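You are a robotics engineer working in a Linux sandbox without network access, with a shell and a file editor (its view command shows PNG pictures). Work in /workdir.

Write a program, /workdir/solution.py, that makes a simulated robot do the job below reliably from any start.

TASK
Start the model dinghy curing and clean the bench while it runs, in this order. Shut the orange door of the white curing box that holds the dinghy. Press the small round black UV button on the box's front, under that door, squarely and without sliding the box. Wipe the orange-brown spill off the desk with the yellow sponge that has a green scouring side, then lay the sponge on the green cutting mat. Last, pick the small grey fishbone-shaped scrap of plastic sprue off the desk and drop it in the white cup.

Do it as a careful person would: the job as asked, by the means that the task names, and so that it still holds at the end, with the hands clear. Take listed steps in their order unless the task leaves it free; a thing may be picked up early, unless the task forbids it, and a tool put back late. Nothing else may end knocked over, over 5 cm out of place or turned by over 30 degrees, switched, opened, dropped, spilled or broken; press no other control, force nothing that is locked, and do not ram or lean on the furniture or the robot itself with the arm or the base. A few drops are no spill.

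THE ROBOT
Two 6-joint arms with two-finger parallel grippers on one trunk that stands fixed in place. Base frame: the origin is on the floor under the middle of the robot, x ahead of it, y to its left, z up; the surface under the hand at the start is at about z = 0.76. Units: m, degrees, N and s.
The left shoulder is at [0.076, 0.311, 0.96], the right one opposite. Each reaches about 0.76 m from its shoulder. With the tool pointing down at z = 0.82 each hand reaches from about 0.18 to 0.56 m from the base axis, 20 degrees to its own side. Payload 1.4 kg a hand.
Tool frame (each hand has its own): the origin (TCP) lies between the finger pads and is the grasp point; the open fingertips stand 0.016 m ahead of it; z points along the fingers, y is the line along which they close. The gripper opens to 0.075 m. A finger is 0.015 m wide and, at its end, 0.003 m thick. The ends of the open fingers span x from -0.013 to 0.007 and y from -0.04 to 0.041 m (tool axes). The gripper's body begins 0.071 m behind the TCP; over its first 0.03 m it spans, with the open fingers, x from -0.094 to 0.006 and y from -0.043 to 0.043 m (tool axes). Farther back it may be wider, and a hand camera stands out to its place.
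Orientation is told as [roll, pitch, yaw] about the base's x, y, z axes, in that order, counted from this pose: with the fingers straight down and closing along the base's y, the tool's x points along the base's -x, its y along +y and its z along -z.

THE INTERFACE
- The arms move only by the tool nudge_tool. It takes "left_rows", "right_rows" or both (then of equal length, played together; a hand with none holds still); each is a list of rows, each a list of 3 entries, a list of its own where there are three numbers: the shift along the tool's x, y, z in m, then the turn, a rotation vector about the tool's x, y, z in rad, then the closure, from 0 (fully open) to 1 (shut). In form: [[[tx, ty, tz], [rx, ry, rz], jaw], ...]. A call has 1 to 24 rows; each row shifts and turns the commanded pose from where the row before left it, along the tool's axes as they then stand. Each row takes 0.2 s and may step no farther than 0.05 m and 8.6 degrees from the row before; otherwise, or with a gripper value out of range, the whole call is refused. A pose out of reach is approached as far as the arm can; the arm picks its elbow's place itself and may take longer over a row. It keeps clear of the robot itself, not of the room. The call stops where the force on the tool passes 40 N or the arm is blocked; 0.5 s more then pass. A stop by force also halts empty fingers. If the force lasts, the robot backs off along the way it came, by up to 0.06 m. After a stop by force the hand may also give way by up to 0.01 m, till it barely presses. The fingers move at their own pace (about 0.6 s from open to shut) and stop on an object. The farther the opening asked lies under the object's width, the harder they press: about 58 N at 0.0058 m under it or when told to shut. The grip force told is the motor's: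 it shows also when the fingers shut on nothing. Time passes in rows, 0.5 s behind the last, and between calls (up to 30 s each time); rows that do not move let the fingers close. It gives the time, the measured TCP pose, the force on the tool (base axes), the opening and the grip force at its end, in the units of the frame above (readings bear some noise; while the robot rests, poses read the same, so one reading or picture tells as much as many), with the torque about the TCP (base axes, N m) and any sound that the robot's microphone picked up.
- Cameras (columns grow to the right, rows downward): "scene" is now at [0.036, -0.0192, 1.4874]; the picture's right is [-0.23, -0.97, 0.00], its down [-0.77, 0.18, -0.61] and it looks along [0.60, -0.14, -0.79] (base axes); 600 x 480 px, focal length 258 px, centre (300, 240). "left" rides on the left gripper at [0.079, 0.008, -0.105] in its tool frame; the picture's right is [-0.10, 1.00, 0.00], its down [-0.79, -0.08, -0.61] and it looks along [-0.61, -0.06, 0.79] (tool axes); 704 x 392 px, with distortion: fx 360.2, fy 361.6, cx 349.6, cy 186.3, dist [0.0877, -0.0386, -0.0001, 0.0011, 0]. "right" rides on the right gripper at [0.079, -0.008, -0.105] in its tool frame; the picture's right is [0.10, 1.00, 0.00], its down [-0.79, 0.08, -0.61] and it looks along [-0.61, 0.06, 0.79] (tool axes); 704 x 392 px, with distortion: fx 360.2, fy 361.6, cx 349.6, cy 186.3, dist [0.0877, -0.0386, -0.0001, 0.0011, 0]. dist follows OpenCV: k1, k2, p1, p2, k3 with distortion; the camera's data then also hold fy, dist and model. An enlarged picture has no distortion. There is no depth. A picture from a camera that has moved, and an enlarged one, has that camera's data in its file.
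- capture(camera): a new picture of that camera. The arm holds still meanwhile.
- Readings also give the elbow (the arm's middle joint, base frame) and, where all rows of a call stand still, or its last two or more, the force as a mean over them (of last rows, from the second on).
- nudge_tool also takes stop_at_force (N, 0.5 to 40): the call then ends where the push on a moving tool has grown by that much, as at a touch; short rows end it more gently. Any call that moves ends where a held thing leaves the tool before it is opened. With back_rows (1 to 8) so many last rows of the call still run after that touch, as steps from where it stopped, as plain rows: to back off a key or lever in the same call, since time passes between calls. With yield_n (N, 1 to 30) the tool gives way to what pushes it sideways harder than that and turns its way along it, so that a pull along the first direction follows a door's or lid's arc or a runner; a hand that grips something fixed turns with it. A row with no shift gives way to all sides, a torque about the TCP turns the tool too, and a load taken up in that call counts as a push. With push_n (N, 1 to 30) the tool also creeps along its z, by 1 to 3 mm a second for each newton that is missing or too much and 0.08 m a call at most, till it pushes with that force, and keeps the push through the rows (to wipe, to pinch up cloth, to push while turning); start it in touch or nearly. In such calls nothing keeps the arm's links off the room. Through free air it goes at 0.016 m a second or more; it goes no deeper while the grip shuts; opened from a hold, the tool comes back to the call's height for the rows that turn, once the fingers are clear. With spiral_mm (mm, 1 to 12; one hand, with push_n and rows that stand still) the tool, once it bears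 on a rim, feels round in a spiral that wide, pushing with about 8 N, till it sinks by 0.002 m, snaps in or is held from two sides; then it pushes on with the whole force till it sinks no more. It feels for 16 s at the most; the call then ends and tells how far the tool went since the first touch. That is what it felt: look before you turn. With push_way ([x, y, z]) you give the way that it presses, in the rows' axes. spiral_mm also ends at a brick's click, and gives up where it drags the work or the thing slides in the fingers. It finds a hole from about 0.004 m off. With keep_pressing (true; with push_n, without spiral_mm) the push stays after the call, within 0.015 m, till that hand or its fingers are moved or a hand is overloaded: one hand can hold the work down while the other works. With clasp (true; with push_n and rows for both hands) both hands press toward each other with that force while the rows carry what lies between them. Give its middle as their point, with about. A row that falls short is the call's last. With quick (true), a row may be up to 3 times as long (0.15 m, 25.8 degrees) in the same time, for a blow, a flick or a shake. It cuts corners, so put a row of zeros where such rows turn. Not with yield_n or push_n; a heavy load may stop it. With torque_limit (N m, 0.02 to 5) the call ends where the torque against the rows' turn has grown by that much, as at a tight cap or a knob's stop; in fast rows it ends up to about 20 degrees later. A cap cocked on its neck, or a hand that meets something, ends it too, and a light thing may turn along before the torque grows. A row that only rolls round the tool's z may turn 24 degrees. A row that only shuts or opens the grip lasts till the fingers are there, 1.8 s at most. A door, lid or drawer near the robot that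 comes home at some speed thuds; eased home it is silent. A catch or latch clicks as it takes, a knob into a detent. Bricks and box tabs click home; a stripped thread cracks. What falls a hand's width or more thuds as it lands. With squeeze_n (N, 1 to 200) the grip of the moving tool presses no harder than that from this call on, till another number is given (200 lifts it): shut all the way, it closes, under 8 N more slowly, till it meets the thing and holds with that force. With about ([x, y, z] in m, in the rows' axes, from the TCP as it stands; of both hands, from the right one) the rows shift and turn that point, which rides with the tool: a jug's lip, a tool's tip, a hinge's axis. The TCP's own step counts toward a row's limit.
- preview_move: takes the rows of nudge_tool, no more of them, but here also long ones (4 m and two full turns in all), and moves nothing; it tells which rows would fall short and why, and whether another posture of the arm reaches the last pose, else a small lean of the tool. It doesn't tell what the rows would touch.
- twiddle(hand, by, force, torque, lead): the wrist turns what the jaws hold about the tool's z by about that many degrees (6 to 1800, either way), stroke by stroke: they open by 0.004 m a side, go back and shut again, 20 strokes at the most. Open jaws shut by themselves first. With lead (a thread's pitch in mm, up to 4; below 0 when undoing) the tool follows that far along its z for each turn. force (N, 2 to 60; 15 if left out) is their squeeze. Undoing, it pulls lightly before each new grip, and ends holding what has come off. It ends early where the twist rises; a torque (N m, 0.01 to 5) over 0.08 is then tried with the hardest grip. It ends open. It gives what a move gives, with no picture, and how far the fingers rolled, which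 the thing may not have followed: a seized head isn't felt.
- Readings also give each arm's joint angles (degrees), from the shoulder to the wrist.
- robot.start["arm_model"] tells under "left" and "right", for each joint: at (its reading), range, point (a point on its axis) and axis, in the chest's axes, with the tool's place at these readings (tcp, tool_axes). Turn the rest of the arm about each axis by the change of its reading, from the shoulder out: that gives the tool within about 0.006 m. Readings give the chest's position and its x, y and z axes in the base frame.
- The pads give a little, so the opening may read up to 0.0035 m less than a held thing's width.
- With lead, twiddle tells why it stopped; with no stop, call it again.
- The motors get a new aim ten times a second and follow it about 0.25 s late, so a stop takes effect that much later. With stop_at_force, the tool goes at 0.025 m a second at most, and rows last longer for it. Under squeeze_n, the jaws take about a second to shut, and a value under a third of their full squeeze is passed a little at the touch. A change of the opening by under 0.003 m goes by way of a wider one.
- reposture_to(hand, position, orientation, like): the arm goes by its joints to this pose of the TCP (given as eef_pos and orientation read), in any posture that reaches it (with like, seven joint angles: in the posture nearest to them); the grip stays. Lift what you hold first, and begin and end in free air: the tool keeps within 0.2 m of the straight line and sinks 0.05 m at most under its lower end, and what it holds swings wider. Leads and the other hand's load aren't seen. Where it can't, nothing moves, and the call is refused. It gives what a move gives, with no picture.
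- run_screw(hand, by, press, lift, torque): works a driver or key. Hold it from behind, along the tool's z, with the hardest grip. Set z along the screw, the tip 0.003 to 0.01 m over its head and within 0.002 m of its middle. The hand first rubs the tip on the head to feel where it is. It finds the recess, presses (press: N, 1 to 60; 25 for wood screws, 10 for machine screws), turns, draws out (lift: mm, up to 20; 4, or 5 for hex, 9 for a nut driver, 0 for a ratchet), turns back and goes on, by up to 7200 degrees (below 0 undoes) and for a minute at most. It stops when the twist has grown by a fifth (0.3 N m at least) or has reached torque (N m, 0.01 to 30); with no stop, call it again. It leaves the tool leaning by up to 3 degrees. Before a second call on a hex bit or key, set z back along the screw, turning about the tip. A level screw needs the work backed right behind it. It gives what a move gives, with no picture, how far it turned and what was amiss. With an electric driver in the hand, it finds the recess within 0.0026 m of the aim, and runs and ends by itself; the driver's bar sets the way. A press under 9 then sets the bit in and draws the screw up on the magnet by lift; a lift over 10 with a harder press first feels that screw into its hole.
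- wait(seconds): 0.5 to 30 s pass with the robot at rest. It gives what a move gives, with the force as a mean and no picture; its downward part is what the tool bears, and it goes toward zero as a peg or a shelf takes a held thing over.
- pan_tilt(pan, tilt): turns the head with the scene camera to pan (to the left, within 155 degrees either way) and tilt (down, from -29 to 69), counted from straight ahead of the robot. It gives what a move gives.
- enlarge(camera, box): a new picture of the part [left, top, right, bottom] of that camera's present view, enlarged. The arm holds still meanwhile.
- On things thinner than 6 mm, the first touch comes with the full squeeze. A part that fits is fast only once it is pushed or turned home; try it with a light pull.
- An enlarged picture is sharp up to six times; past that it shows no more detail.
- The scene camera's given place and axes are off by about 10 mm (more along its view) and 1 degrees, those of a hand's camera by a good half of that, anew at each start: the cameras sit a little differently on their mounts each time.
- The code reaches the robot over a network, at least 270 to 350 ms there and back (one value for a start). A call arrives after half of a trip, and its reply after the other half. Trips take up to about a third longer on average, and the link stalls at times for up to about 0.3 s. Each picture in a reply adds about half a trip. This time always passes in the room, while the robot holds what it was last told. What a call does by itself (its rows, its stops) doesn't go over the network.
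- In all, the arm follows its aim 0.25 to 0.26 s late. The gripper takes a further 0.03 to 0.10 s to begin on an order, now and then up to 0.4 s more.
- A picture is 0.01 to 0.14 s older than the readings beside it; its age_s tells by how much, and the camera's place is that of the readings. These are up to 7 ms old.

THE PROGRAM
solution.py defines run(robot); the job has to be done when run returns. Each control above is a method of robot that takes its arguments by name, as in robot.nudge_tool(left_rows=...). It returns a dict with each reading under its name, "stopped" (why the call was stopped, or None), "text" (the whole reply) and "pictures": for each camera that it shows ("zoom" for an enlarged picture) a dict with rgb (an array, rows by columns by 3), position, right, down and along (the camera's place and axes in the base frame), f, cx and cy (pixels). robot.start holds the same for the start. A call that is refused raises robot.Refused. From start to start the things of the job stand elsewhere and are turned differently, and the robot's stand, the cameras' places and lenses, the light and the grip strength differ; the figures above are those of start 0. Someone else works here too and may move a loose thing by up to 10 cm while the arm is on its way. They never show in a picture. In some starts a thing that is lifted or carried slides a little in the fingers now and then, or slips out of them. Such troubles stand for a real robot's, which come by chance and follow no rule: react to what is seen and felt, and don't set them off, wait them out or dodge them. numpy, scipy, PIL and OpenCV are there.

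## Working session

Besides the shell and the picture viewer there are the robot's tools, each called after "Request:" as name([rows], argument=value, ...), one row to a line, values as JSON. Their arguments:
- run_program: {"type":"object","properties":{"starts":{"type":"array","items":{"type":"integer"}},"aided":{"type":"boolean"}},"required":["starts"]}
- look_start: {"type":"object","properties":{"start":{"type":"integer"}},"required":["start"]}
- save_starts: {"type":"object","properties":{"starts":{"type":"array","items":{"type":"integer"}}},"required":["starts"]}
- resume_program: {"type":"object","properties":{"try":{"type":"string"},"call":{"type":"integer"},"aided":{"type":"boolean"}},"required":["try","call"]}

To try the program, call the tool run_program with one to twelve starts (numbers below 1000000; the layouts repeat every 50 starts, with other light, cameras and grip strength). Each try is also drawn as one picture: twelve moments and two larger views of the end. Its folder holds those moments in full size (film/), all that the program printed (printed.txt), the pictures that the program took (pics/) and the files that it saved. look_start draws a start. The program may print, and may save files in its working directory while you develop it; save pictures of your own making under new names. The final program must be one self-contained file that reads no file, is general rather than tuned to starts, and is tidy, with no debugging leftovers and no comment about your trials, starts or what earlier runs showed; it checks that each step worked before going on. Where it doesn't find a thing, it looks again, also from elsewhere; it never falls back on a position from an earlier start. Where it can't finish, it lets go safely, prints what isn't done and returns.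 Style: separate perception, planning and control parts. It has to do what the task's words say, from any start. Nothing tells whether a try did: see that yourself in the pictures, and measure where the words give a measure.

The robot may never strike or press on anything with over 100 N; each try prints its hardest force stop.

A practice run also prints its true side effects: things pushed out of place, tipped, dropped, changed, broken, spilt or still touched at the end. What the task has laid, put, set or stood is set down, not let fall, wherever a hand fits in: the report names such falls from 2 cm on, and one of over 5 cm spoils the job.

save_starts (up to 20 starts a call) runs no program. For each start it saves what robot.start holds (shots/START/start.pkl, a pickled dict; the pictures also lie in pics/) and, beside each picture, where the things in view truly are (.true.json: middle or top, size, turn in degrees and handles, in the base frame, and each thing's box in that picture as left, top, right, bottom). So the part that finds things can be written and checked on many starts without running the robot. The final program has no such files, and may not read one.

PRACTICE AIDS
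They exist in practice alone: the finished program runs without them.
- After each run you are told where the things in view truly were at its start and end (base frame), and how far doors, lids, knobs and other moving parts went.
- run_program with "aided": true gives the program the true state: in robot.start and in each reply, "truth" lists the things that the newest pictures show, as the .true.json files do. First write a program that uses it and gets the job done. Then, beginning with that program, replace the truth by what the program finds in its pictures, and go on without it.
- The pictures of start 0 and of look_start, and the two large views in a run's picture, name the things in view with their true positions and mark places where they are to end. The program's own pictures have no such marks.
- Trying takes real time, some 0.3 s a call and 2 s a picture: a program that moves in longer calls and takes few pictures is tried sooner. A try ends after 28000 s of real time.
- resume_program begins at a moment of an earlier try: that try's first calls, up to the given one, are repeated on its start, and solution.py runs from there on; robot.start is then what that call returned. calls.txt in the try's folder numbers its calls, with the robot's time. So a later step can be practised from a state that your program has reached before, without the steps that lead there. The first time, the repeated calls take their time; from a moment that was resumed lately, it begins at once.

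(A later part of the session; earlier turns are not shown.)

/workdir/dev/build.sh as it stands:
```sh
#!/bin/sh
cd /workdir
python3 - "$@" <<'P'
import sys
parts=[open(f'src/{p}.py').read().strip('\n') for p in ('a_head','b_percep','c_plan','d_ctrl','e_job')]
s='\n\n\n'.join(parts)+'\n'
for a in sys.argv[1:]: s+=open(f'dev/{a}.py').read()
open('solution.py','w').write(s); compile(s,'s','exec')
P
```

```bash
cd /workdir && cat src/b_percep.py
```

```text
# =============================================================================
# Perception
# =============================================================================

def camera_pose(picture):
    return rigid(np.column_stack([picture["right"], picture["down"], picture["along"]]), picture["position"])


def ramp(values, zero, one):
    return np.clip((values - zero) / (one - zero), 0.0, 1.0)


def grid(*axes):
    return np.stack(np.meshgrid(*axes, indexing="ij"), -1)


def pick(image, pixels, outside=0.0):
    """Values of an image at an array of pixels (two axes, then column and row)."""
    return cv2.remap(np.asarray(image, np.float32), np.asarray(pixels, np.float32), None, cv2.INTER_LINEAR,
                     borderMode=cv2.BORDER_CONSTANT, borderValue=outside)


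def meet_level(camera, rays, height):
    """Where rays of a camera meet the level plane at that height."""
    way = rays @ camera[:3, :3].T
    return camera[:3, 3] + way * ((height - camera[2, 3]) / np.minimum(way[..., 2:], -1e-3))


def largest_patch(mask):
    count, labels, stats, _ = cv2.connectedComponentsWithStats(mask.astype(np.uint8))
    return labels == 1 + np.argmax(stats[1:, cv2.CC_STAT_AREA]) if count > 1 else mask.astype(bool)


class View:
    """A picture and its camera's pose. Colours are logarithms, counted from the desk's wood."""

    def __init__(self, picture, pose):
        self.pose, self.rgb = pose, np.asarray(picture["rgb"])
        self.focal = np.array([picture["f"], picture.get("fy", picture["f"])])
        self.centre = np.array([picture["cx"], picture["cy"]]) - 0.5
        self.lens = np.array(picture.get("dist", np.zeros(5)), float)
        red, green, blue = np.moveaxis(np.log(cv2.GaussianBlur(self.rgb.astype(np.float32), (0, 0), 0.6) + 8), -1, 0)
        colours = np.stack([(red + green + blue) / 3, green - red, blue - green])
        desk = grid(np.arange(0.22, 0.75, 0.005), np.arange(-0.5, 0.33, 0.005), [DESK_Z])[:, :, 0]
        seen = np.array([self.sample(channel, desk).ravel() for channel in colours]).T
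        seen = seen[(seen[:, 1] < -0.02) & (seen[:, 2] > -0.3) & (seen[:, 0] > 4.3)]
        wood = np.median(seen, axis=0) if len(seen) > 30 else np.array([5.15, -0.13, -0.04])
        self.light, self.green, self.blue = colours - wood[:, None, None].astype(np.float32)

    def seen_from(self, pose):
        other = copy.copy(self)
        other.pose = pose
        return other

    def project(self, points):
        """Pixels (column, row) of points; far outside the picture for those behind the camera."""
        local = (np.asarray(points) - self.pose[:3, 3]) @ self.pose[:3, :3]
        flat = np.clip(local[..., :2] / np.maximum(local[..., 2:], 1e-6), -1.3, 1.3)
        square = (flat ** 2).sum(-1, keepdims=True)
        return self.centre + self.focal * flat * (1 + square * (self.lens[0] + square * self.lens[1]))

    def rays(self, pixels):
        """Directions of pixels in the camera's own axes."""
        flat = bent = (np.asarray(pixels) - self.centre) / self.focal
        for _ in range(5):
            square = (flat ** 2).sum(-1, keepdims=True)
            flat = bent / (1 + square * (self.lens[0] + square * self.lens[1]))
        return np.concatenate([flat, np.ones_like(flat[..., :1])], -1)

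    def sample(self, image, points, outside=0.0):
        return pick(image, self.project(points), outside)


# ---- The mat, and calibration on it -----------------------------------------

def mat_outline(view):
    """Rays to points on the mat's edge, where it borders on bare wood."""
    teal = (view.green > 0.3) & (view.green + 2.8 * view.blue > 0.0) & (view.blue < 0.08)
    teal = cv2.morphologyEx(teal.astype(np.uint8), cv2.MORPH_CLOSE, np.ones((3, 3), np.uint8))
    patch = largest_patch(cv2.morphologyEx(teal, cv2.MORPH_OPEN, np.ones((3, 3), np.uint8)))
    if patch.sum() < 1500:
        raise Trouble("the mat is not to be seen")
    contours, _ = cv2.findContours(patch.astype(np.uint8), cv2.RETR_EXTERNAL, cv2.CHAIN_APPROX_NONE)
    edge = max(contours, key=len)[:, 0].astype(float)
    along = np.roll(edge, -5, 0) - np.roll(edge, 5, 0)
    outward = np.c_[-along[:, 1], along[:, 0]] / np.maximum(np.linalg.norm(along, axis=1, keepdims=True), 1)
    steps = np.arange(-3.5, 3.6, 0.5)
    across = edge[:, None] + steps[:, None] * outward[:, None]
    red = pick(view.rgb[..., 0], across)
    rise = np.clip(np.diff(red), 0, None) ** 2
    middle = rise @ (steps[1:] - 0.25) / (rise.sum(1) + 1e-6)
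    green, blue, light = (pick(image, across, 9.0)[:, -1] for image in (view.green, view.blue, view.light))
    on_wood = (np.abs(green) < 0.15) & (np.abs(blue) < 0.15) & (np.abs(light) < 0.45)
    if on_wood.sum() < 100:
        raise Trouble("the mat's edge is not to be seen")
    return view.rays((edge + middle[:, None] * outward)[on_wood][::3])


def mat_misfit(rays, camera, mat):
    """How far outside the mat's outline each ray passes."""
    local = np.linalg.inv(mat) @ camera
    return np.minimum(*((np.abs(meet_level(local, rays, height)[:, :2]) - MAT_SIZE[:2] / 2).max(1)
                        for height in (0.0, MAT_SIZE[2])))


def fit(misfit, spread):
    """Unknowns, each expected within its spread of zero, that bring most of the misfits (m) to zero."""
    unknowns = np.zeros(len(spread))
    for tolerance in (0.02, 0.004, 0.001):
        def residuals(change):
            scaled = misfit((unknowns + change) * spread) / tolerance
            return np.r_[np.sign(scaled) * np.sqrt(np.log1p(scaled ** 2)) * 12 / np.sqrt(len(scaled)),
                         unknowns + change]
        unknowns = unknowns + least_squares(residuals, np.zeros(len(spread)), max_nfev=30).x
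    return unknowns * spread, np.median(np.abs(misfit(unknowns * spread)))


def rough_mat(view):
    points = meet_level(view.pose, mat_outline(view), DESK_Z)
    (x, y), sides, angle = cv2.minAreaRect(points[:, :2].astype(np.float32))
    return on_desk(x, y, (angle + 90.0 * (sides[0] > sides[1]) + 90.0) % 180.0 - 90.0)


def calibrate_head(view, mat):
    """The camera's true pose within its told one, and the mat's pose."""
    def poses(unknowns):
        return (rigid(rotation("xyz", unknowns[:3]), unknowns[3:6]), mat @ on_desk(*unknowns[6:], z=0.0))

    def misfit(unknowns):
        correction, moved_mat = poses(unknowns)
        return mat_misfit(rays, view.pose @ correction, moved_mat)

    rays = mat_outline(view)
    unknowns, error = fit(misfit, np.array([1.0, 1.0, 1.0, 0.01, 0.01, 0.02, 0.2, 0.2, 20.0]))
    if error > 0.0015:
        raise Trouble("the green patch is not shaped like the mat")
    return poses(unknowns)


# ---- Things, found by laying probe points of their shape over the picture -----

def placed(points, places):
    """Points of a thing's frame, for each of the places (x, y, z, yaw)."""
    cos, sin = np.cos(np.radians(places[:, 3:])), np.sin(np.radians(places[:, 3:]))
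    x, y, z = np.asarray(points).T
    return np.stack([cos * x - sin * y, sin * x + cos * y, z + 0 * cos], -1) + places[:, None, :3]


def spots(around, reach, step):
    """A square grid of points on the desk."""
    offsets = np.arange(-reach, reach + step / 2, step)
    return grid(around[0] + offsets, around[1] + offsets, [DESK_Z])[:, :, 0]


def turned_places(points, yaws):
    return np.c_[np.repeat(points, len(yaws), 0), np.tile(yaws, len(points))]


def facing_away(places, eye):
    """The places, each turned so that its x points away from the eye."""
    return np.c_[places[:, :3], np.degrees(np.arctan2(places[:, 1] - eye[1], places[:, 0] - eye[0]))]


def refine_place(view, score, place, step, turn_step, near):
    """The best score on ever finer grids round a place, and where it is reached.

    From near by a thing's size tells its distance, so its height is left free.
    """
    sight = (place[:3] - view.pose[:3, 3]) / np.linalg.norm(place[:3] - view.pose[:3, 3])
    axes = [view.pose[:3, 0], np.cross(sight, view.pose[:3, 0]), 3 * sight] if near else np.eye(3)[:2]
    axes = [[*(step * axis), 0.0] for axis in axes] + [[0.0, 0.0, 0.0, turn_step]] * (turn_step > 0)
    counts = grid(*[np.arange(-2, 3)] * len(axes)).reshape(-1, len(axes))
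    moves = counts[np.argsort(np.abs(counts).sum(1))] @ axes
    for scale in (1.0, 1.0, 0.5, 0.5, 0.25, 0.12):
        scores = score(place + scale * moves)
        place = place + scale * moves[np.argmax(scores)]
    return scores.max(), place


def best_place(view, score, places, step, turn_step, near=False, rivals=1):
    """The pose that scores best, and its score. So many rival places, well apart, are refined."""
    if not len(places):
        return None, -np.inf
    scores = np.concatenate([score(places[first:first + 2000]) for first in range(0, len(places), 2000)])
    fits = []
    for _ in range(rivals):
        place = places[np.argmax(scores)]
        fits.append(refine_place(view, score, place, step, turn_step, near))
        scores[np.linalg.norm(places[:, :3] - place[:3], axis=1) < 0.008] = -np.inf
    value, (x, y, z, yaw) = max(fits, key=lambda found: found[0])
    return on_desk(x, y, yaw, z), value


def contrast(view, image, inside, outside, places):
    """By how much the image is brighter at each inside probe than at its outside partner."""
    return np.nan_to_num(view.sample(image, placed(inside, places), np.nan)
                         - view.sample(image, placed(outside, places), np.nan))


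def rectangle_probes(half, margin):
    """Points along the sides of a rectangle that is grown by margin; the corners are left out."""
    along = np.linspace(-0.75, 0.75, 7)
    return np.array([point for sign in (-1, 1) for part in along
                     for point in ([sign * (half[0] + margin), part * half[1], 0.0],
                                   [part * half[0], sign * (half[1] + margin), 0.0])])


def find_sponge(view, around, reach, near=False):
    """The sponge, by the outline of its green side."""
    green = ramp(view.green, 0.15, 0.4) * ramp(view.green + 2.8 * view.blue, 0.05, -0.1)
    margins, top = (0.0008, 0.002, 0.005), SPONGE_SIZE[2] * UP
    inside, outside = (np.vstack([rectangle_probes(SPONGE_SIZE / 2, sign * margin) + top for margin in margins])
                       for sign in (-1, 1))

    def greenness(points, places):
        return np.minimum(*(view.sample(green, placed(points - drop * UP, places), np.nan)
                            for drop in (0.0, SCOURER_THICKNESS)))

    def score(places):
        return np.nan_to_num(greenness(inside, places) - greenness(outside, places)).mean(1)

    points = spots(around, reach, 0.005)
    points = points[view.sample(green, points + top) > 0.5]
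    pose, value = best_place(view, score, turned_places(points, np.arange(-90, 90, 10)), 0.002, 4.0, near)
    return pose if value > 0.45 else None


def fit_sprue(view, image, ground, points, near):
    """A spine and three ribs that are brighter in the image than the bare ground on both their sides."""
    spine = [(x, 0.0, 0.002) for x in (-0.027, -0.016, -0.011, -0.006, 0.006, 0.01, 0.014, 0.027)]
    ribs = [(x, y, 0.002) for x in (-0.021, 0.0, 0.021) for y in (-0.011, -0.006, 0.006, 0.011)]
    bones = np.array(spine + ribs)
    aside = np.array([(0.0, 0.004, 0.0)] * len(spine) + [(0.004, 0.0, 0.0)] * len(ribs))

    def score(places):
        on, left, right = (view.sample(image, placed(bones + side * aside, places)) for side in (0, -1, 1))
        ridge = on - np.maximum(left, right)
        return (np.minimum(ridge, 0.06) + 0.3 * ridge).mean(1)

    level = view.sample(image, points + 0.002 * UP)
    bare = cv2.blur(view.sample(ground, points), (21, 21)) > 0.7
    stands_out = np.where(bare, cv2.blur(level, (3, 3)) - cv2.blur(level, (13, 13)), -1.0)
    points = points.reshape(-1, 3)[np.argsort(-stands_out.ravel())[:1200]]
    return best_place(view, score, turned_places(points, np.arange(-90, 90, 5)), 0.001, 2.0, near, rivals=4)


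def find_sprue(view, around, reach, near=False):
    """The sprue: bluer than the wood or, if it has fallen on the mat, greyer than that and duller than its glare."""
    cool = np.clip(view.green + view.blue, -0.1, 0.3)
    grey = cool * ramp(view.green, 0.35, 0.12 if near else 0.22) * ramp(view.light, 0.55, 0.35)
    wood = (np.abs(view.green) < 0.2) & (view.light > (-1.5 if near else -0.6))
    mat = (view.green > 0.2) & (view.blue < 0.08)
    for image, ground, height in ((cool, wood, 0.0), (grey, wood | mat, MAT_SIZE[2])):
        if near:  # Wide bars are smoothed, so that their middles stand out.
            image = cv2.GaussianBlur(image, (0, 0), 2.0)
        pose, value = fit_sprue(view, image, ground, spots(around, reach, 0.0015) + height * UP, near)
        if value > 0.055:
            return pose
    return None


def cup_probes(elevation):
    """The cup as seen along +x from above: its outline and its rim, each as points with outward normals."""
    sight = np.array([np.cos(elevation), 0.0, -np.sin(elevation)])

    def arc(radius, height, first, last, count):
        out = np.array([direction(angle) for angle in np.linspace(first, last, count)])
        normals = np.cross(sight, np.cross(UP, out))
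        return np.stack([radius * out + height * UP, normals / np.linalg.norm(normals, axis=1, keepdims=True)])

    walls = [arc(CUP_FOOT_RADIUS + part * (CUP_RADIUS - CUP_FOOT_RADIUS), part * CUP_HEIGHT, -90, 90, 2)
             for part in np.linspace(0.05, 0.85, 7)]
    outline = [arc(CUP_RADIUS, CUP_HEIGHT, -75, 75, 9), arc(CUP_FOOT_RADIUS, 0.0, 120, 240, 5), *walls]
    return np.concatenate(outline, 1), arc(CUP_RADIUS - 0.0007, CUP_HEIGHT, 0, 345, 24)


def find_cup(view, around, reach):
    """The cup from well above: an even grey shape whose rim is a bright ring."""
    eye = view.pose[:3, 3]
    grey = ramp(view.green, -0.06, 0.03) * ramp(view.green + view.blue, 0.34, 0.24) * ramp(view.light, -1.4, -1.0)
    tone = np.where(view.green + view.blue < 0.3, view.green, -0.1)
    points = spots(around, reach, 0.002)
    points = points[cv2.blur(view.sample(grey, points + 0.045 * UP), (11, 11)) > 0.6]
    if not len(points):
        return None
    sight = np.median(points, axis=0) + 0.04 * UP - eye
    (edge, outward), (rim, rim_outward) = cup_probes(np.arctan2(-sight[2], np.hypot(*sight[:2])))
    body = np.array([(0.0, y, z) for y in (-0.018, 0.0, 0.018) for z in (0.012, 0.03, 0.048)])

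    def score(places):
        places = facing_away(places, eye)
        shade = np.abs(contrast(view, view.light, edge - 0.001 * outward, edge + 0.001 * outward, places))
        tint = contrast(view, tone, edge - 0.002 * outward, edge + 0.002 * outward, places)
        shine = contrast(view, view.light, rim, rim - 0.002 * rim_outward, places)
        parts = [np.clip(part, -1, 1).mean(1) for part in (shade / 0.15, tint / 0.07, shine / 0.12)]
        return np.mean(parts, axis=0) * view.sample(grey, placed(body, places)).mean(1)

    pose, value = best_place(view, score, turned_places(points, [0.0]), 0.0015, 0.0)
    return pose if value > 0.5 else None


def edge_field(view):
    """For each pixel: cosine and sine of twice the direction of its edge's slope, and how distinct that edge is."""
    slopes = np.array([cv2.Sobel(image, -1, 1, 0) + 1j * cv2.Sobel(image, -1, 0, 1)
                       for image in (view.light, 1.5 * view.green)]) / 8
    squares, energy = (slopes ** 2).sum(0), (np.abs(slopes) ** 2).sum(0)
    edges = cv2.GaussianBlur(np.dstack([squares.real, squares.imag, energy]), (0, 0), 0.8)
    return cv2.GaussianBlur(edges / (edges[..., 2:] + 0.02 ** 2), (0, 0), 0.7)


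def trace_cup(view, around, reach):
    """The cup from near by, before any background: edges must run along both sides, the rim and the foot."""
    def on_wall(angles, heights):
        return np.array([(CUP_FOOT_RADIUS + height * (CUP_RADIUS - CUP_FOOT_RADIUS)) * direction(angle)
                         + height * CUP_HEIGHT * UP for height in heights for angle in angles])

    sides = [on_wall([angle], np.linspace(0.05, 0.95, 9)) for angle in (90, -90)]
    arcs = [on_wall(middle + np.linspace(-half, half, 9), [height])
            for middle, half, height in ((0, 80, 1.0), (180, 80, 1.0), (180, 70, 0.0))]
    lines, front = np.vstack(sides + arcs), on_wall((155, 180, 205), (0.2, 0.4, 0.6))
    edges = edge_field(view)

    def score(places):
        places = facing_away(places, view.pose[:3, 3])
        pixels = view.project(placed(lines, places)).reshape(len(places), 5, 9, 2)
        across = np.exp(2j * np.angle(np.diff(pixels, axis=2) @ [1j, -1]))
        seen = pick(edges, ((pixels[:, :, 1:] + pixels[:, :, :-1]) / 2).reshape(len(places), -1, 2))
        seen = seen.reshape(len(places), 5, 8, 3)
        support = (seen[..., 0] * across.real + seen[..., 1] * across.imag).mean(2)
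        roughness = view.sample(edges[..., 2], placed(front, places)).mean(1)
        surprise = ((places[:, :3] - around) ** 2).sum(1) / 0.03 ** 2
        return (support @ [0.12, 0.12, 0.11, 0.12, 0.15] + 0.38 * support[:, :4].min(1)
                - 0.2 * roughness - 0.1 * surprise)

    points = spots(around, reach, 0.002).reshape(-1, 1, 3) + np.arange(-0.012, 0.019, 0.002)[:, None] * UP
    pose, value = best_place(view, score, turned_places(points.reshape(-1, 3), [0.0]), 0.001, 0.0, True, rivals=6)
    return pose if value > 0.36 else None


def sprue_is_in_cup(view, cup):
    """Whether a thin shape that is bluer than the cup shows in its mouth. The bright rim is left out."""
    mouth = cup[:3, 3] + CUP_HEIGHT * UP
    toward_eye = (view.pose[:3, 3] - mouth) * [1, 1, 0]
    points = spots(mouth, CUP_RADIUS + 0.005, 0.0005) + (mouth[2] - DESK_Z) * UP
    inside = np.linalg.norm(points - mouth - 0.002 * toward_eye / np.linalg.norm(toward_eye), axis=-1) < 0.0245
    light = view.sample(view.light, points)
    inside &= cv2.dilate(light, np.ones((5, 5))) < np.median(light[inside]) + 0.3
    cool = cv2.GaussianBlur(view.sample(view.green + view.blue, points), (0, 0), 1.0)
    cool = np.where(inside, cool, np.maximum(cool, np.median(cool[inside])))
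    thin = cv2.morphologyEx(cool, cv2.MORPH_TOPHAT, cv2.getStructuringElement(cv2.MORPH_ELLIPSE, (15, 15)))
    return np.percentile(thin[inside], 99.0) > 0.045


def button_probes(radius):
    return np.array([BUTTON + [0.0, radius * x, radius * y] for x, y, _ in map(direction, np.arange(0, 360, 15))])


def darkness(view, inside, outside, places):
    return np.clip(contrast(view, -view.light, inside, outside, places) / 0.6, -1.0, 1.0).mean(1)


def find_box(view, around, reach):
    """The curing box, by its white roof with the dark gap under it, its display and its button."""
    white = ramp(view.green, 0.0, 0.04) * ramp(view.green, 0.26, 0.2) * ramp(view.light, -0.3, -0.1)
    roof = grid([0.01, 0.04], np.linspace(-0.085, 0.085, 5), [BOX_SIZE[2]]).reshape(-1, 3)
    eaves = grid([0.0], np.linspace(-0.085, 0.085, 12), [BOX_SIZE[2] - 0.005]).reshape(-1, 3)

    def button(margin):
        return button_probes(BUTTON_RADIUS + margin)[::2] + [0.002, 0.0, 0.0]

    def display(margin):
        return DISPLAY + rectangle_probes(DISPLAY_HALF, margin)[:, [2, 0, 1]]

    def score(places):
        total = 0.0
        for margin in (0.001, 0.003):
            total += (darkness(view, button(-margin), button(margin), places)
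                      + darkness(view, display(-margin), display(margin), places)
                      + darkness(view, eaves - margin * UP, eaves + margin * UP, places)) / 6
        return total * view.sample(white, placed(roof, places)).mean(1)

    points = spots(around, reach, 0.003)
    points = points[cv2.blur(view.sample(white, points + [0.025, 0.0, BOX_SIZE[2]]), (41, 9)) > 0.7]
    pose, value = best_place(view, score, turned_places(points, np.arange(-12, 13, 4)), 0.002, 2.0)
    return pose if value > 0.25 else None


def find_door_angle(view, box):
    """How far the orange door stands open, by its free edge and its upper and lower edges."""
    orange = ramp(view.green, -0.2, -0.45)
    half = np.array([DOOR_WIDTH, BOX_SIZE[2] - DOOR_BOTTOM]) / 2
    angles = np.arange(-3.0, 112.0, 0.25)
    hinge = apply(box, HINGE)
    places = np.c_[np.tile(hinge, (len(angles), 1)), yaw_of(box) - angles]
    scores = 0.0
    for margin in (0.002, 0.005, 0.012):
        inside, outside = (rectangle_probes(half, sign * margin)[:, [2, 0, 1]] + [0, -half[0], DOOR_BOTTOM + half[1]]
                           for sign in (-1, 1))
        scores += contrast(view, orange, inside, outside, places).mean(1) / 3
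    return angles[np.argmax(scores)] if scores.max() > 0.25 else None


def find_fingertips(views):
    """Pixels of the two open fingertips: the tops of the shapes that stay dark in all the views."""
    brightest = np.max([view.light + 0.8 * np.clip(np.abs(view.green - 0.1) - 0.1, 0.0, 1.0) for view in views], 0)
    tips, first_row = [], 90
    for left, right in ((190, 340), (370, 520)):
        window = np.exp(brightest[first_row:230, left:right])
        level = (np.percentile(window[70:], 10) + np.percentile(window[:40], 30)) / 2
        finger = largest_patch(cv2.morphologyEx((window < level).astype(np.uint8), cv2.MORPH_OPEN, np.ones((3, 3))))
        end = np.argmax(finger.any(1)) + 6
        columns = np.nonzero(finger[:end])[1]
        tips.append((left + columns.mean(), first_row + end - 0.5 - len(columns) / 8.0))
    return np.array(tips)


def calibrate_mount(views, mount, opening):
    """The hand camera's true pose on the tool, from where it sees the fingertips; None if they don't fit."""
    tips = np.array([[0.0055, side * (opening / 2 + 0.002), 0.0148] for side in (-1, 1)])
    rays = views[0].rays(find_fingertips(views)) @ mount[:3, :3].T
    rays /= np.linalg.norm(rays, axis=1, keepdims=True)
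    across = np.eye(3) - rays[:, :, None] * rays[:, None]
    place = np.linalg.lstsq(across.reshape(-1, 3), (across @ tips[..., None]).ravel(), rcond=None)[0]
    error = np.linalg.norm(across @ (tips - place)[..., None])
    if error > 0.002 or np.linalg.norm(place - mount[:3, 3]) > 0.03:
        return None
    return rigid(mount[:3, :3], place)


def calibrate_arm(side, sights, mount, mat):
    """The arm's true kinematics, from sights of the mat: pairs of joint angles and outline rays."""
    def misfit(unknowns):
        arm = Arm(side, unknowns[:6], unknowns[6:])
        return np.concatenate([mat_misfit(rays, arm.pose(joints) @ mount, mat) for joints, rays in sights])

    unknowns, error = fit(misfit, np.array([1.0, 0.7, 0.7, 3.0, 3.0, 3.0, 0.012, 0.012, 0.012]))
    return Arm(side, unknowns[:6], unknowns[6:]) if error < 0.002 else None


def find_button(view, box):
    """The box's pose as it appears from near by: by the dark button, and then by the white ring on it."""
    def dark(places):
        return darkness(view, button_probes(0.005), button_probes(0.012), places)

    def ring(places):
        on, inside, outside = (view.sample(view.light, placed(button_probes(RING_RADIUS + grown), places))
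                               for grown in (0.0, -0.001, 0.001))
        return np.clip((on - (inside + outside) / 2) / 0.6, -0.5, 1.0).mean(1)

    def across(pose, reach, step):
        offsets = np.arange(-reach, reach + step / 2, step)
        return apply(pose, grid([0.0], offsets, offsets).reshape(-1, 3))

    places = across(box, 0.04, 0.001)
    scores = dark(turned_places(places, [yaw_of(box)]))
    rough = rigid(box[:3, :3], places[np.argmax(scores)])
    sight = apply(rough, BUTTON) - view.pose[:3, 3]
    points = across(rough, 0.005, 0.0005) + np.linspace(-0.2, 0.2, 11)[:, None, None] * sight
    pose, value = best_place(view, ring, turned_places(points.reshape(-1, 3), [yaw_of(box)]), 0.0006, 0.0, near=True)
    return pose if scores.max() > 0.6 and value > 0.3 else None


def read_display(view, box):
    """The pattern on the box's display, scaled so that the product of two like ones sums to 1."""
    steps = np.linspace(-0.85, 0.85, 40)
    pattern = view.sample(view.light, apply(box, DISPLAY + grid([0.0], *np.outer(DISPLAY_HALF, steps))[0]))
    pattern = cv2.GaussianBlur(pattern, (0, 0), 1.0) - pattern.mean()
    return pattern / np.linalg.norm(pattern)


def is_wet(view, points):
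    """Where on a grid of points the desk is brown with spill."""
    brown = (view.green > -0.45) & (view.green < 0.3 * view.blue + 0.12) & (view.light > -0.8)
    return view.sample(-view.blue * brown, points) > 0.2


def find_spill(view, around, reach):
    """Points on and closely round the largest brown patch of the desk."""
    points = spots(around, reach, SPILL_GRID)
    patch = largest_patch(cv2.morphologyEx(is_wet(view, points).astype(np.uint8), cv2.MORPH_OPEN, np.ones((5, 5))))
    if patch.sum() * SPILL_GRID ** 2 < 0.001:
        return None
    return points[cv2.dilate(patch.astype(np.uint8), np.ones((7, 7))) > 0]
```

```bash
cd /workdir && cat src/c_plan.py
```

```text
# =============================================================================
# Planning
# =============================================================================

FINGER_SPHERES = 6
NO_REACH = -1.0  # The gap that is told for a posture the arm can't take.


def hand_spheres(opening):
    """(x, y, z, radius) in the tool frame; the first FINGER_SPHERES are the fingers' ends."""
    finger = [(0.003, 0.002, 0.012, 0.004), (-0.002, 0.003, 0.0, 0.007), (-0.006, 0.005, -0.015, 0.010),
              (-0.010, 0.010, -0.032, 0.014), (-0.016, 0.014, -0.052, 0.018),
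              (-0.045, 0.014, -0.066, 0.016), (-0.078, 0.014, -0.068, 0.016)]
    fingers = [(x, side * (opening / 2 + y), z, radius) for x, y, z, radius in finger for side in (-1, 1)]
    plate = [(x, y, -0.084, 0.017) for x in (-0.081, -0.044, -0.007) for y in (-0.031, 0.0, 0.031)]
    barrel = [(-0.044, 0.0, z, 0.034) for z in (-0.115, -0.145, -0.175, -0.205)]
    camera = [(0.005, 0.0, -0.12, 0.012), (0.03, 0.0, -0.118, 0.012), (0.055, 0.0, -0.116, 0.012),
              (0.087, 0.0, -0.115, 0.024)]
    return fingers + plate + barrel + camera


def arm_spheres(arm, joints, opening, load=()):
    """Centres (posture, sphere, 3) and radii of spheres that cover hand, load and forearm."""
    tool, elbow, pitch_motor, yaw_motor = arm.links(np.nan_to_num(joints))
    hand = np.array(hand_spheres(opening) + list(load))
    centres = np.einsum("nij,sj->nsi", tool[:, :3, :3], hand[:, :3]) + tool[:, None, :3, 3]
    forearm = [elbow + part * (pitch_motor - elbow) for part in np.linspace(0.0, 1.0, 5)]
    return np.concatenate([centres, np.stack(forearm + [yaw_motor], 1)], 1), np.r_[hand[:, 3], [0.045] * 5, 0.04]


@dataclass
class Solid:
    """An obstacle: a cuboid between two corners of a frame, or an upright cylinder within them."""
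    name: str
    frame: np.ndarray
    low: tuple
    high: tuple
    round: bool = False

    def distance(self, points):
        low, high = np.array(self.low), np.array(self.high)
        local = (points - self.frame[:3, 3]) @ self.frame[:3, :3] - (low + high) / 2
        beyond = np.abs(local) - (high - low) / 2
        if self.round:
            beyond[..., 0] = beyond[..., 1] = np.hypot(local[..., 0], local[..., 1]) - high[0]
            beyond = beyond[..., 1:]
        return np.linalg.norm(np.maximum(beyond, 0), axis=-1) + np.minimum(beyond.max(-1), 0)


@dataclass
class Bench:
    """What is known of the things on the desk."""
    mat: np.ndarray = None
    box: np.ndarray = None
    door_angle: float = 0.0
    cup: np.ndarray = None
    sponge: np.ndarray = None
    sprue: np.ndarray = None
    spill: np.ndarray = field(default_factory=lambda: np.zeros((0, 3)))
    tried_grasps: list = field(default_factory=list)

    def staleness(self, grasps):
        """A cost for each grasp that grows with the number of tries that ones like it have had."""
        cost = np.zeros(np.shape(grasps)[:-2])
        for tried in self.tried_grasps:
            difference = np.abs(grasps - tried)
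            cost += 0.008 * ((difference[..., :3, 3].max(-1) < 0.015) & (difference.max((-2, -1)) < 0.22))
        return cost

    def is_over_desk(self, points):
        """Within the stretch of desk between the near side of the mat and the front and left side of the box."""
        return ((points[..., 0] > self.mat[0, 3] - MAT_SIZE[0] / 2 - 0.03) & (points[..., 0] < self.box[0, 3])
                & (points[..., 1] < self.box[1, 3] + BOX_SIZE[1] / 2))

    def solids(self, without=()):
        solids = [Solid("desk", on_desk(0, 0), (-1, -2, -1), (2, 2, 0))]
        if self.box is not None:
            door, (depth, width, height) = door_pose(self.box, self.door_angle), BOX_SIZE
            solids += [Solid("box", self.box, (0, -width / 2, 0), (depth, width / 2, height)),
                       Solid("back row", self.box, (0.06, -2, 0), (1, 0, 0.12)),
                       Solid("door", door, (-0.003, -DOOR_WIDTH, DOOR_BOTTOM), (0.003, 0, height)),
                       Solid("handle", door, (-0.034, -0.186, 0.08), (0, -0.172, 0.16))]
        if self.cup is not None:
            solids.append(cup_solid(self.cup))
        if self.sponge is not None:
            solids.append(Solid("sponge", self.sponge, SPONGE_SIZE * [-0.5, -0.5, 0], SPONGE_SIZE * [0.5, 0.5, 1]))
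        return [solid for solid in solids if solid.name not in without]


def cup_solid(cup):
    return Solid("cup", cup, (-CUP_RADIUS, -CUP_RADIUS, 0), (CUP_RADIUS, CUP_RADIUS, CUP_HEIGHT), round=True)


def clearance(arm, joints, solids, opening, load=(), touching=()):
    """Least gap to the solids for each posture. The fingers' ends may meet those named in touching.

    The robot guards its own stand by the joints as read, so that gap is taken without the calibration.
    """
    stand = Solid("stand", np.eye(4), (-1, -STAND_CORNER[1], 0), STAND_CORNER)
    as_read, radii = arm_spheres(Arm(arm.side), joints, opening, load)
    least = (stand.distance(as_read) - radii).min(1)
    centres = arm_spheres(arm, joints, opening, load)[0]
    for solid in solids:
        gaps = solid.distance(centres) - radii
        least = np.minimum(least, gaps[:, FINGER_SPHERES if solid.name in touching else 0:].min(1))
    return np.where(arm.slack(joints) > 1.0, least, NO_REACH)


def joint_line(start, end, step=3.0):
    count = max(int(np.ceil(np.abs(end - start).max() / step)), 1)
    return start + np.arange(1, count + 1)[:, None] / count * (end - start)


def plan_transit(arm, start, goal, solids, opening, load=(), wanted=0.035):
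    """Joint path to a goal pose through free air, by way of poses above, behind or beside its ends if need be."""
    def detours(joints):
        pose = arm.pose(joints)
        back = -direction(arm.heading_to(pose[:3, 3]))
        shifts = [rise * UP + retreat * back for rise in (0.0, 0.05, 0.1, 0.16) for retreat in (0.0, 0.07, 0.15)]
        shifts += [rise * UP + 0.1 * (back + side * np.cross(UP, back)) for rise in (0.03, 0.12) for side in (-1, 1)]
        found = arm.joints(shifted(pose, np.array(shifts[1:])))
        return [joints] + list(found[arm.slack(found) > 2.0])

    end = arm.joints(goal)
    if arm.slack(end)[0] < 1.0:
        raise Trouble("a pose is out of reach")
    at_ends = clearance(arm, np.array([start, end]), solids, opening, load)
    best, best_lack = None, np.inf
    routes = [np.array([start, first, last, end]) for first in detours(start) for last in detours(end)]
    for route in sorted(routes, key=lambda stops: np.abs(np.diff(stops, axis=0)).sum()):
        path = np.vstack([joint_line(a, b) for a, b in zip(route, route[1:]) if np.abs(a - b).max() > 1e-6]
                         or [end])
        tips = arm.pose(path)[:, :3, 3]
        needed = np.minimum.reduce([np.full(len(path), wanted),
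                                    at_ends[0] + 0.2 * np.linalg.norm(tips - arm.pose(start)[:3, 3], axis=1),
                                    at_ends[1] + 0.2 * np.linalg.norm(tips - goal[:3, 3], axis=1)])
        lack = (needed - clearance(arm, path, solids, opening, load)).max()
        if lack < best_lack:
            best, best_lack = path, lack
        if lack < 0.003:
            break
    if best_lack > 0.02:
        raise Trouble("no free way for the arm")
    return best


def rest_pose(arm):
    """Beside the robot, out of the head camera's view of the work."""
    return arm.pose(np.array([55.0 * arm.side, -2.0, 98.0, 72.0, 0.0, 0.0]))


def overview_pose(arm, middle, turn):
    """High over the desk, with middle just beyond the fingertips in the hand camera's picture."""
    poses = tool_pose(middle, arm.heading_to(middle) + turn, [5.0, 12.0, 19.0, 26.0], tool_point=(-0.155, 0.0, 0.29))
    return poses[np.argmax(np.minimum(arm.slack(arm.joints(poses)), 8.0))]


def room(arm, ways, solids, opening, load=(), touching=()):
    """For each way (a row of poses), the least room to spare: gap to the solids, or reach in hand."""
    joints = arm.joints(ways.reshape(-1, 4, 4))
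    spare = np.minimum(clearance(arm, joints, solids, opening, load, touching), 0.002 * arm.slack(joints))
    return spare.reshape(ways.shape[:-2]).min(-1)


def drawn_back(pose, distance, aside=0.0):
    """The pose moved back along its fingers, and aside toward its camera."""
    return pose @ rigid(np.eye(3), [aside, 0.0, -distance])


def approach(grasp):
    """Poses to look from, first from farther and then from near by, and the grasp itself."""
    return np.stack([drawn_back(grasp, 0.07, 0.015), drawn_back(grasp, 0.04, 0.004), grasp], -3)


def plan_withdrawal(arm, tool, solids, opening):
    """A pose back and up from the tool's, as far as reach and room allow; the tool's own if there is none."""
    ends = [shifted(drawn_back(tool, back), rise * UP)
            for back, rise in ((0.06, 0.02), (0.05, 0.0), (0.02, 0.04), (0.0, 0.05), (0.02, 0.0))]
    spare = [room(arm, between(tool, end, 0.012), solids, opening) for end in ends]
    return ends[np.argmax(np.minimum(spare, max(spare) - 0.002))] if max(spare) > NO_REACH else tool


def can_set_down(arm, bench, tool, taken_at, opening, load):
    """Whether what the hand holds is still as level as when it was taken, and has nothing standing under it."""
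    height = tool[2, 3] - taken_at[2, 3]
    spare = room(arm, between(tool, shifted(tool, -height * UP)), bench.solids(without=("desk",)), opening, load)
    return abs(tool[2, 2] - taken_at[2, 2]) < 0.1 and (height < 0.033 or spare > 0.005)


def options(*axes):
    return grid(*axes).reshape(-1, len(axes)).T


def hidden_part(arm, joints, load, eye, points):
    """For each posture, the share of the points that the arm hides from the eye."""
    centres, radii = arm_spheres(arm, joints, FULL_OPENING, load)
    sights = (points - eye) / np.linalg.norm(points - eye, axis=1, keepdims=True)
    squared_miss = ((centres - eye) ** 2).sum(-1, keepdims=True) - ((centres - eye) @ sights.T) ** 2
    return (squared_miss < (radii[:, None] + 0.01) ** 2).any(1).mean(1)


def plan_step_aside(arm, bench, tool, load, eye, points):
    """A pose near the tool's, as high and still over the desk, that lets the eye see the points."""
    here = tool[:3, 3]
    xs, ys, turns = options(np.arange(-0.18, 0.19, 0.03), np.arange(-0.27, 0.28, 0.03), [0.0, -40.0, 40.0])
    poses = rigid(rotation("z", turns[:, None]) @ tool[:3, :3], here + np.c_[xs, ys, 0 * xs])
    solids = bench.solids(without=("desk", "sponge"))
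    usable = bench.is_over_desk(poses[:, :3, 3]) & (room(arm, poses[:, None], solids, 0.06, load) > 0.012)
    cost = hidden_part(arm, arm.joints(poses), load, eye, points) + 0.2 * np.hypot(xs, ys) + 1e-4 * np.abs(turns)
    return poses[np.argmin(np.where(usable, cost, np.inf))] if usable.any() else tool


# ---- Door and button ----------------------------------------------------------

DOOR_SHUT, DOOR_WIDE = 2.0, 92.0
PRESS_ROLLS = (90.0, -90.0)


def door_push_pose(box, angle):
    """Shut fingertips on the outer face of the door, between hinge and handle."""
    point = apply(door_pose(box, angle), [-0.004, -0.13, 0.14])
    return tool_pose(point, yaw_of(box) - 10.0 - 0.3 * angle, 55.0, tool_point=FINGERTIP)


def door_pull_pose(box, angle):
    """Shut fingertips hooked over the door's top edge, on its inner face."""
    point = apply(door_pose(box, angle), [0.02, -0.165, BOX_SIZE[2] - 0.026])
    return tool_pose(point, yaw_of(box) - 20.0, 40.0, tool_point=FINGERTIP)


def door_way(pose_at, box, start, end):
    count = int(np.ceil(abs(start - end) / 4.0)) + 1
    return np.array([pose_at(box, angle) for angle in np.linspace(start, end, max(count, 2))])


def press_pose(box, roll, gap, rise=0.0, aside=0.0):
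    """Shut fingertips that far in front of the button, the fingers as level as the desk allows."""
    pose = tool_pose(apply(box, BUTTON + [-gap, 0.0, rise]), yaw_of(box), 72.0, roll, tool_point=FINGERTIP)
    return drawn_back(pose, 0.0, aside)


def button_views(box, roll):
    """Poses to look at the button from, with the fingers well beside it in the picture."""
    return [press_pose(box, roll, 0.046, 0.012, aside) for aside in (-0.02, -0.04, 0.0)]


def press_way(box, roll):
    """Poses to start from, to look from twice, and at the touch."""
    return np.array([press_pose(box, roll, 0.065, 0.025, -0.015), button_views(box, roll)[0],
                     press_pose(box, roll, 0.026), press_pose(box, roll, 0.0)])


def plan_press(arm, bench):
    """The roll of the hand that leaves most room for the press."""
    solids = bench.solids(without=("box", "door", "handle", "desk"))
    return max(PRESS_ROLLS, key=lambda roll: min(room(arm, press_way(bench.box, roll), solids, 0.0), 0.02))


# ---- The cup ------------------------------------------------------------------

CUP_GRIP_HEIGHT, CUP_LIFT = 0.047, 0.008


def cup_gap(centres, radii, places):
    """Gap between spheres and a cup at each of the places."""
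    distances = cup_solid(np.eye(4)).distance(centres.reshape(-1, 3) - places[:, None])
    return (distances.reshape(len(places), -1, len(radii)) - radii).min((1, 2))


def cup_gap_to_start(arm, bench, places):
    """Room that a cup at each of the places leaves for shutting the door and pressing the button."""
    edge = np.array([apply(door_pose(bench.box, angle), [0.0, -reach, DOOR_BOTTOM])
                     for angle in np.arange(0.0, bench.door_angle + 3.0, 3.0)
                     for reach in np.linspace(0.02, DOOR_WIDTH, 10)])
    presses = [cup_gap(*arm_spheres(arm, arm.joints(press_way(bench.box, roll)), 0.0), places) for roll in PRESS_ROLLS]
    return np.minimum(cup_gap(edge, np.array([0.003]), places), np.max(presses, axis=0))


def flat_gap(bench, points):
    """Distance along the desk from points to the flat things: mat, sprue and spill."""
    mat = Solid("mat", bench.mat, MAT_SIZE * [-0.5, -0.5, 0], MAT_SIZE * [0.5, 0.5, 1])
    gaps = [mat.distance(points)]
    if bench.sprue is not None:
        gaps.append(np.linalg.norm(points - bench.sprue[:3, 3], axis=-1) - SPRUE_LENGTH / 2)
    if len(bench.spill):
        gaps.append(np.linalg.norm(points[..., None, :] - bench.spill[::4], axis=-1).min(-1))
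    return np.min(gaps, axis=0)


def free_cup_places(bench):
    """Places on bare desk between the robot, the mat and the box where the cup may stand for a while."""
    places = spots(bench.cup[:3, 3], 0.24, 0.015).reshape(-1, 3)
    inside = bench.is_over_desk(places + [-0.04, 0.04, 0.0]) & bench.is_over_desk(places)
    inside &= flat_gap(bench, places) > CUP_RADIUS + 0.005
    gaps = [solid.distance(places + 0.03 * UP) for solid in bench.solids(without=("desk", "cup"))]
    return places[inside & (np.min(gaps, axis=0) > CUP_RADIUS + 0.03)]


def cup_places_that_allow(plan, arms, bench):
    """A few free places for the cup, near its present one, with which the plan succeeds."""
    places = free_cup_places(bench)
    found = []
    for _ in range(16):
        if len(found) == 3 or not len(places):
            break
        place = places[np.argmin(np.abs(np.linalg.norm(places - bench.cup[:3, 3], axis=1) - 0.07))]
        places = places[np.linalg.norm(places - place, axis=1) > 0.05]
        if plan(arms, replace(bench, cup=on_desk(*place[:2]))) is not None:
            found.append(place)
    return np.array(found)


def track_costs(bench, places):
    """What speaks against carrying the cup low and straight to each place: distance, and things in the way."""
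    start = bench.cup[:3, 3]
    tracks = start + np.linspace(0.0, 1.0, 13)[:, None] * (places - start)[:, None]
    gaps = np.min([solid.distance(tracks + height * UP) for height in (0.02, 0.06)
                   for solid in bench.solids(without=("desk", "cup"))], axis=0) - CUP_RADIUS
    from_ends = np.linalg.norm(tracks[:, :, None] - tracks[:, None, [0, -1]], axis=-1)
    needed = np.minimum(0.012, (gaps[:, None, [0, -1]] - 0.001 + 0.15 * from_ends).min(-1))
    over_flat = np.clip(CUP_FOOT_RADIUS - flat_gap(bench, tracks), 0.0, 0.005)
    return 0.04 * np.linalg.norm(places - start, axis=1) + (2 * np.maximum(needed - gaps, 0.0) + over_flat).max(1)


def carried(pose, pivot, shift, turn):
    """The pose after what it holds has been shifted, and turned about the upright through pivot."""
    return on_desk(*(pivot + shift)[:2], turn) @ np.linalg.inv(on_desk(*pivot[:2])) @ pose


def plan_cup_move(arms, bench, places, turns, place_costs):
    """The arm, the grasp, and the place and turn for the cup, chosen from those given; the first turn is preferred."""
    if not len(places):
        raise DeadEnd("there is no free place for the cup")
    start, solids, costs = bench.cup[:3, 3], bench.solids(without=("cup",)), track_costs(bench, places) + place_costs
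    headings, tilts = options(np.arange(0.0, 360.0, 10.0), [0.0, 12.0, 24.0, 34.0, 43.0, 50.0, 55.0])
    grasps = tool_pose(start + CUP_GRIP_HEIGHT * UP, headings, tilts)
    best, best_merit = None, -0.025
    for arm in arms:
        picking = np.minimum(room(arm, approach(grasps), solids, FULL_OPENING), 0.018)
        drawback = 5e-5 * tilts + bench.staleness(grasps) + 0.003 * (arm is not arms[0])
        chosen = np.argsort(drawback - picking)[:30]
        for index, turn in itertools.product(np.argsort(costs), turns):
            cost = drawback[chosen] + costs[index] + 5e-5 * abs(turn - turns[0])
            if (picking[chosen] - cost).max() <= best_merit:
                continue
            stages = [carried(grasps[chosen], start, part * (places[index] - start), part * turn)
                      for part in (0.25, 0.5, 0.75, 1.0)]
            ways = np.concatenate([np.stack(stages[:-1], 1), approach(stages[-1])], 1)
            spare = np.minimum(picking[chosen], room(arm, ways, solids, FULL_OPENING))
            merit = np.where(spare > 0.002, spare - cost, -np.inf)
            if merit.max() > best_merit:
                best, best_merit = (arm, grasps[chosen[np.argmax(merit)]], places[index], turn), merit.max()
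    if best is None:
        raise DeadEnd("there is no room to move the cup")
    return best


# ---- The sponge ---------------------------------------------------------------

SPONGE_GRIP_HEIGHT, SPONGE_LIFT = 0.026, 0.022


def sponge_load(held):
    return [(*apply(held, [x, y, 0.018]), 0.02) for x in (-0.03, 0.0, 0.03) for y in (-0.015, 0.015)]


def wipe_strokes(spill, yaw):
    """Sponge poses, to and fro broadside, that pass over all of the spill."""
    frame = on_desk(0.0, 0.0, yaw)
    local = apply(np.linalg.inv(frame), spill)[:, :2]
    low, high = local.min(0), local.max(0)
    middle = (low + high) / 2
    spread = np.maximum((high - low) / 2 + [-0.017, 0.003], [0.01, 0.033])
    corners = [(-1, -1), (-1, 1), (1, 1), (1, -1), (0, -1), (0, 1)]
    return np.array([frame @ on_desk(*(middle + corner * spread), z=0.0) for corner in corners])


def plan_wipe(arm, bench, held):
    """The strokes that leave most room to the arm and to the things nearby, and that room."""
    strokes = np.array([wipe_strokes(bench.spill, yaw) for yaw in np.arange(0.0, 360.0, 15.0)])
    tools = strokes @ np.linalg.inv(held)
    solids = bench.solids(without=("sponge", "desk"))
    spare = room(arm, np.concatenate([tools, shifted(tools[:, ::5], 0.04 * UP)], 1), solids, 0.06, sponge_load(held))
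    merit = np.minimum(spare, 0.025)
    if bench.sprue is not None:
        local = np.abs((np.linalg.inv(strokes) @ bench.sprue)[..., :2, 3]) - SPONGE_SIZE[:2] / 2
        merit += 0.2 * np.minimum(np.linalg.norm(np.maximum(local, 0.0), axis=-1).min(1), 0.045)
    best = np.argmax(merit - 1e-5 * np.abs(np.nan_to_num(arm.joints(tools[:, 0])[:, 5])))
    return strokes[best], spare[best]


def plan_laying(arm, bench, held):
    """The sponge's pose well inside the mat that leaves the arm most room, and that room.

    If the arm can't get there, it is a pose beside the mat, from where the other arm can take over.
    """
    xs, ys, yaws = options([-0.04, 0.0, 0.04], [-0.08, -0.04, 0.0, 0.04, 0.08, 0.2], np.arange(0.0, 360.0, 20.0))
    poses = bench.mat @ rigid(rotation("z", yaws[:, None]), np.c_[xs, ys, 0 * xs + MAT_SIZE[2]])
    tools = poses @ np.linalg.inv(held)
    ways = np.stack([tools, shifted(tools, 0.04 * UP), drawn_back(tools, 0.06)], 1)
    spare = room(arm, ways, bench.solids(without=("sponge", "desk")), FULL_OPENING, sponge_load(held))
    spare = np.minimum(spare, np.where(ys > MAT_SIZE[1] / 2, 0.006, 0.02))
    if bench.sprue is not None:
        spare[np.linalg.norm((poses - bench.sprue)[:, :2, 3], axis=1) < 0.09] = -1.0
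    cost = 0.05 * np.minimum(np.hypot(xs, ys), 0.09) + 1e-5 * np.abs(np.nan_to_num(arm.joints(tools)[:, 5]))
    best = np.argmax(spare - cost)
    return poses[best], spare[best]


def plan_low_carry(arm, bench, held, start, end):
    """Tool poses that take the sponge level from start to end, as low and direct as there is room for."""
    solids, pivot, shift = bench.solids(without=("sponge", "desk")), start[:3, 3], end[:3, 3] - start[:3, 3]
    turn = (yaw_of(end) - yaw_of(start) + 180.0) % 360.0 - 180.0
    parts = np.linspace(0.0, 1.0, 17)
    bulges = np.sin(np.pi * parts)[:, None] * np.cross(UP, shift) / max(np.linalg.norm(shift), 1e-6)
    best, best_merit = None, -np.inf
    for height, bulge, whole_turn in itertools.product((SPONGE_LIFT, 0.045, 0.08), np.linspace(-0.12, 0.12, 7),
                                                       (turn, turn - 360.0 * np.sign(turn))):
        way = np.array([shifted(carried(start, pivot, part * shift + bulge * aside, part * whole_turn), height * UP)
                        for part, aside in zip(parts, bulges)]) @ np.linalg.inv(held)
        spare = room(arm, way, solids, 0.06, sponge_load(held))
        merit = min(spare, 0.015) - 0.08 * height - 0.02 * abs(bulge) - 1e-6 * abs(whole_turn)
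        if spare > 0.0 and merit > best_merit:
            best, best_merit = way, merit
    if best is None:
        raise Trouble("there is no way to carry the sponge")
    return best


def plan_sponge_grasp(arms, bench):
    """An arm and a grasp across the sponge with which it can also wipe and reach the mat; None if there is none."""
    best, best_merit = None, -np.inf
    for arm, end, tilt in itertools.product(arms, (0.0, 180.0), (0, 10, -10, 20, -20, 28, -28, 36, 45)):
        grasp = bench.sponge @ tool_pose(SPONGE_GRIP_HEIGHT * UP, end, tilt)
        held = np.linalg.inv(grasp) @ bench.sponge
        spare = room(arm, approach(grasp), bench.solids(without=("sponge",)), FULL_OPENING, touching=("desk",))
        if spare > 0.002:
            spare = min(spare, plan_laying(arm, bench, held)[1], 0.016)
        if spare > 0.002 and len(bench.spill):
            spare = min(spare, plan_wipe(arm, bench, held)[1])
        merit = spare - 1e-4 * abs(tilt) - 0.002 * (arm is not arms[0]) - bench.staleness(grasp)
        if spare > 0.005 and merit > best_merit:
            best, best_merit = (arm, grasp), merit
    return best


# ---- The sprue ----------------------------------------------------------------

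SPRUE_OPENING = 0.044


def sprue_load(held):
    return [(*apply(held, [x, 0.0, 0.002]), 0.013) for x in (-RIB_SPACING, 0.0, RIB_SPACING)]


def drop_ways(cup, held, headings, tilts):
    """Tool poses that slide the held sprue end first into the cup's mouth."""
    mouth = cup[:3, 3] + CUP_HEIGHT * UP
    low_end = np.sign(held[0, 0])
    poses = [tool_pose(mouth + rise * UP, headings, tilts, tool_point=apply(held, [low_end * along, 0.0, 0.002]))
             for rise, along in ((0.04, 0.02), (0.012, 0.02), (0.0, 0.002))]
    return np.stack(poses, -3)


def plan_drop(arm, bench, held):
    """The way into the cup, with the sprue hanging as steeply as there is room for, and that room."""
    headings, tilts = options(arm.heading_to(bench.cup[:3, 3]) + np.arange(-60.0, 61.0, 10.0),
                              np.arange(35.0, 81.0, 5.0))
    ways = drop_ways(bench.cup, held, headings, tilts)
    steepness = np.degrees(np.arcsin(np.abs((ways[:, 0] @ held)[:, 2, 0])))
    spare = room(arm, ways, bench.solids(without=("cup",)), SPRUE_OPENING)
    spare = np.where(steepness > 44.0, np.minimum(spare, 0.02), -1.0)
    best = np.argmax(spare + 4e-4 * np.minimum(steepness, 62.0) - 2e-5 * np.abs(headings - np.median(headings)))
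    return ways[best], spare[best]


def plan_cup_view(arm, bench, held, drop, side):
    """Near the drop pose and turned much like it, with the cup beside the sprue in the hand camera's picture."""
    heading = np.degrees(np.arctan2(drop[1, 2], drop[0, 2]))
    poses = np.concatenate([tool_pose(bench.cup[:3, 3] + CUP_HEIGHT / 2 * UP, heading, [45.0, 38.0, 30.0, 52.0],
                                      tool_point=(-0.016, side * aside, 0.1)) for aside in (0.055, -0.055, 0.0)])
    spare = room(arm, poses[:, None], bench.solids(), SPRUE_OPENING, sprue_load(held))
    return poses[np.argmax(np.minimum(spare, 0.016))]


def plan_look_into_cup(arm, bench):
    """As steep a view of the cup's mouth as there is room for; None if there is none."""
    mouth = bench.cup[:3, 3] + CUP_HEIGHT * UP
    turns, tilts, rolls = options([0.0, -30.0, 30.0], np.arange(-10.0, 51.0, 5.0), [0.0, -50.0, 50.0, -100.0, 100.0])
    poses = tool_pose(mouth, arm.heading_to(mouth) + turns, tilts, rolls, tool_point=(0.0, 0.0, 0.1))
    usable = room(arm, poses[:, None], bench.solids(), FULL_OPENING) > 0.016
    camera_heights = (poses @ [*HAND_CAMERA, 1.0])[:, 2]
    return poses[np.argmax(np.where(usable, camera_heights, 0.0))] if usable.any() else None


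def plan_sprue_grasp(arms, bench):
    """An arm that also reaches the cup, and a grasp on the tips of an end rib; None if there is none."""
    best, best_merit = None, -np.inf
    for arm, end, tilt in itertools.product(arms, (0.0, 180.0), (0.0, 8.0, -8.0, 16.0, -16.0, 24.0)):
        grasp = bench.sprue @ on_desk(0.0, 0.0, end, z=0.0) @ tool_pose(RIB_SPACING * direction(0.0), 0.0, tilt,
                                                                        tool_point=PAD_END)
        spare = min(room(arm, approach(grasp), bench.solids(), SPRUE_OPENING, touching=("desk",)), 0.012)
        if spare > 0.002:
            spare = min(spare, plan_drop(arm, bench, np.linalg.inv(grasp) @ bench.sprue)[1])
        merit = spare - 3e-4 * abs(tilt) - 0.002 * (arm is not arms[0]) - bench.staleness(grasp)
        if spare > 0.002 and merit > best_merit:
            best, best_merit = (arm, grasp), merit
    return best


def plan_sprue_drag(arms, bench):
    """An arm, a pose with its fingertips on the sprue, and a shift toward the robot that keeps clear of the cup."""
    place = bench.sprue[:3, 3]
    headings, tilts = options(np.arange(0.0, 360.0, 15.0), [10.0, 20.0, 30.0, 38.0])
    touches = tool_pose(place, headings, tilts, tool_point=FINGERTIP)
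    best, best_merit = None, -np.inf
    for arm, veer in itertools.product(arms, (0.0, -35.0, 35.0)):
        shift = -0.08 * direction(arm.heading_to(place) + veer)
        track = place + np.outer([0.5, 1.0], shift)
        if bench.is_over_desk(track).all() and cup_solid(bench.cup).distance(track).min() > SPRUE_LENGTH / 2:
            ways = np.concatenate([approach(shifted(touches, part * shift)) for part in (0.0, 0.5, 1.0)], 1)
            spare = np.minimum(room(arm, ways, bench.solids(), SPRUE_OPENING, touching=("desk",)), 0.014)
            merit = np.where(spare > 0.002, spare - 5e-5 * (tilts + abs(veer)) - bench.staleness(touches), -np.inf)
            if merit.max() > best_merit:
                best, best_merit = (arm, touches[np.argmax(merit)], shift), merit.max()
    if best is None:
        raise DeadEnd("the sprue is out of reach")
    return best
```

```bash
cd /workdir && cp -r src src_bak8 && dev/build.sh harness full troubles && tail -5 solution.py
```

```text
    _se0(h,*a,**k)
    if _TR['cup'] and len(h.load)==3:
        _TR['cup']=0; raise Trouble('forced: over the cup')
Hand.settle=_se
Job.press_button=lambda j: True
```

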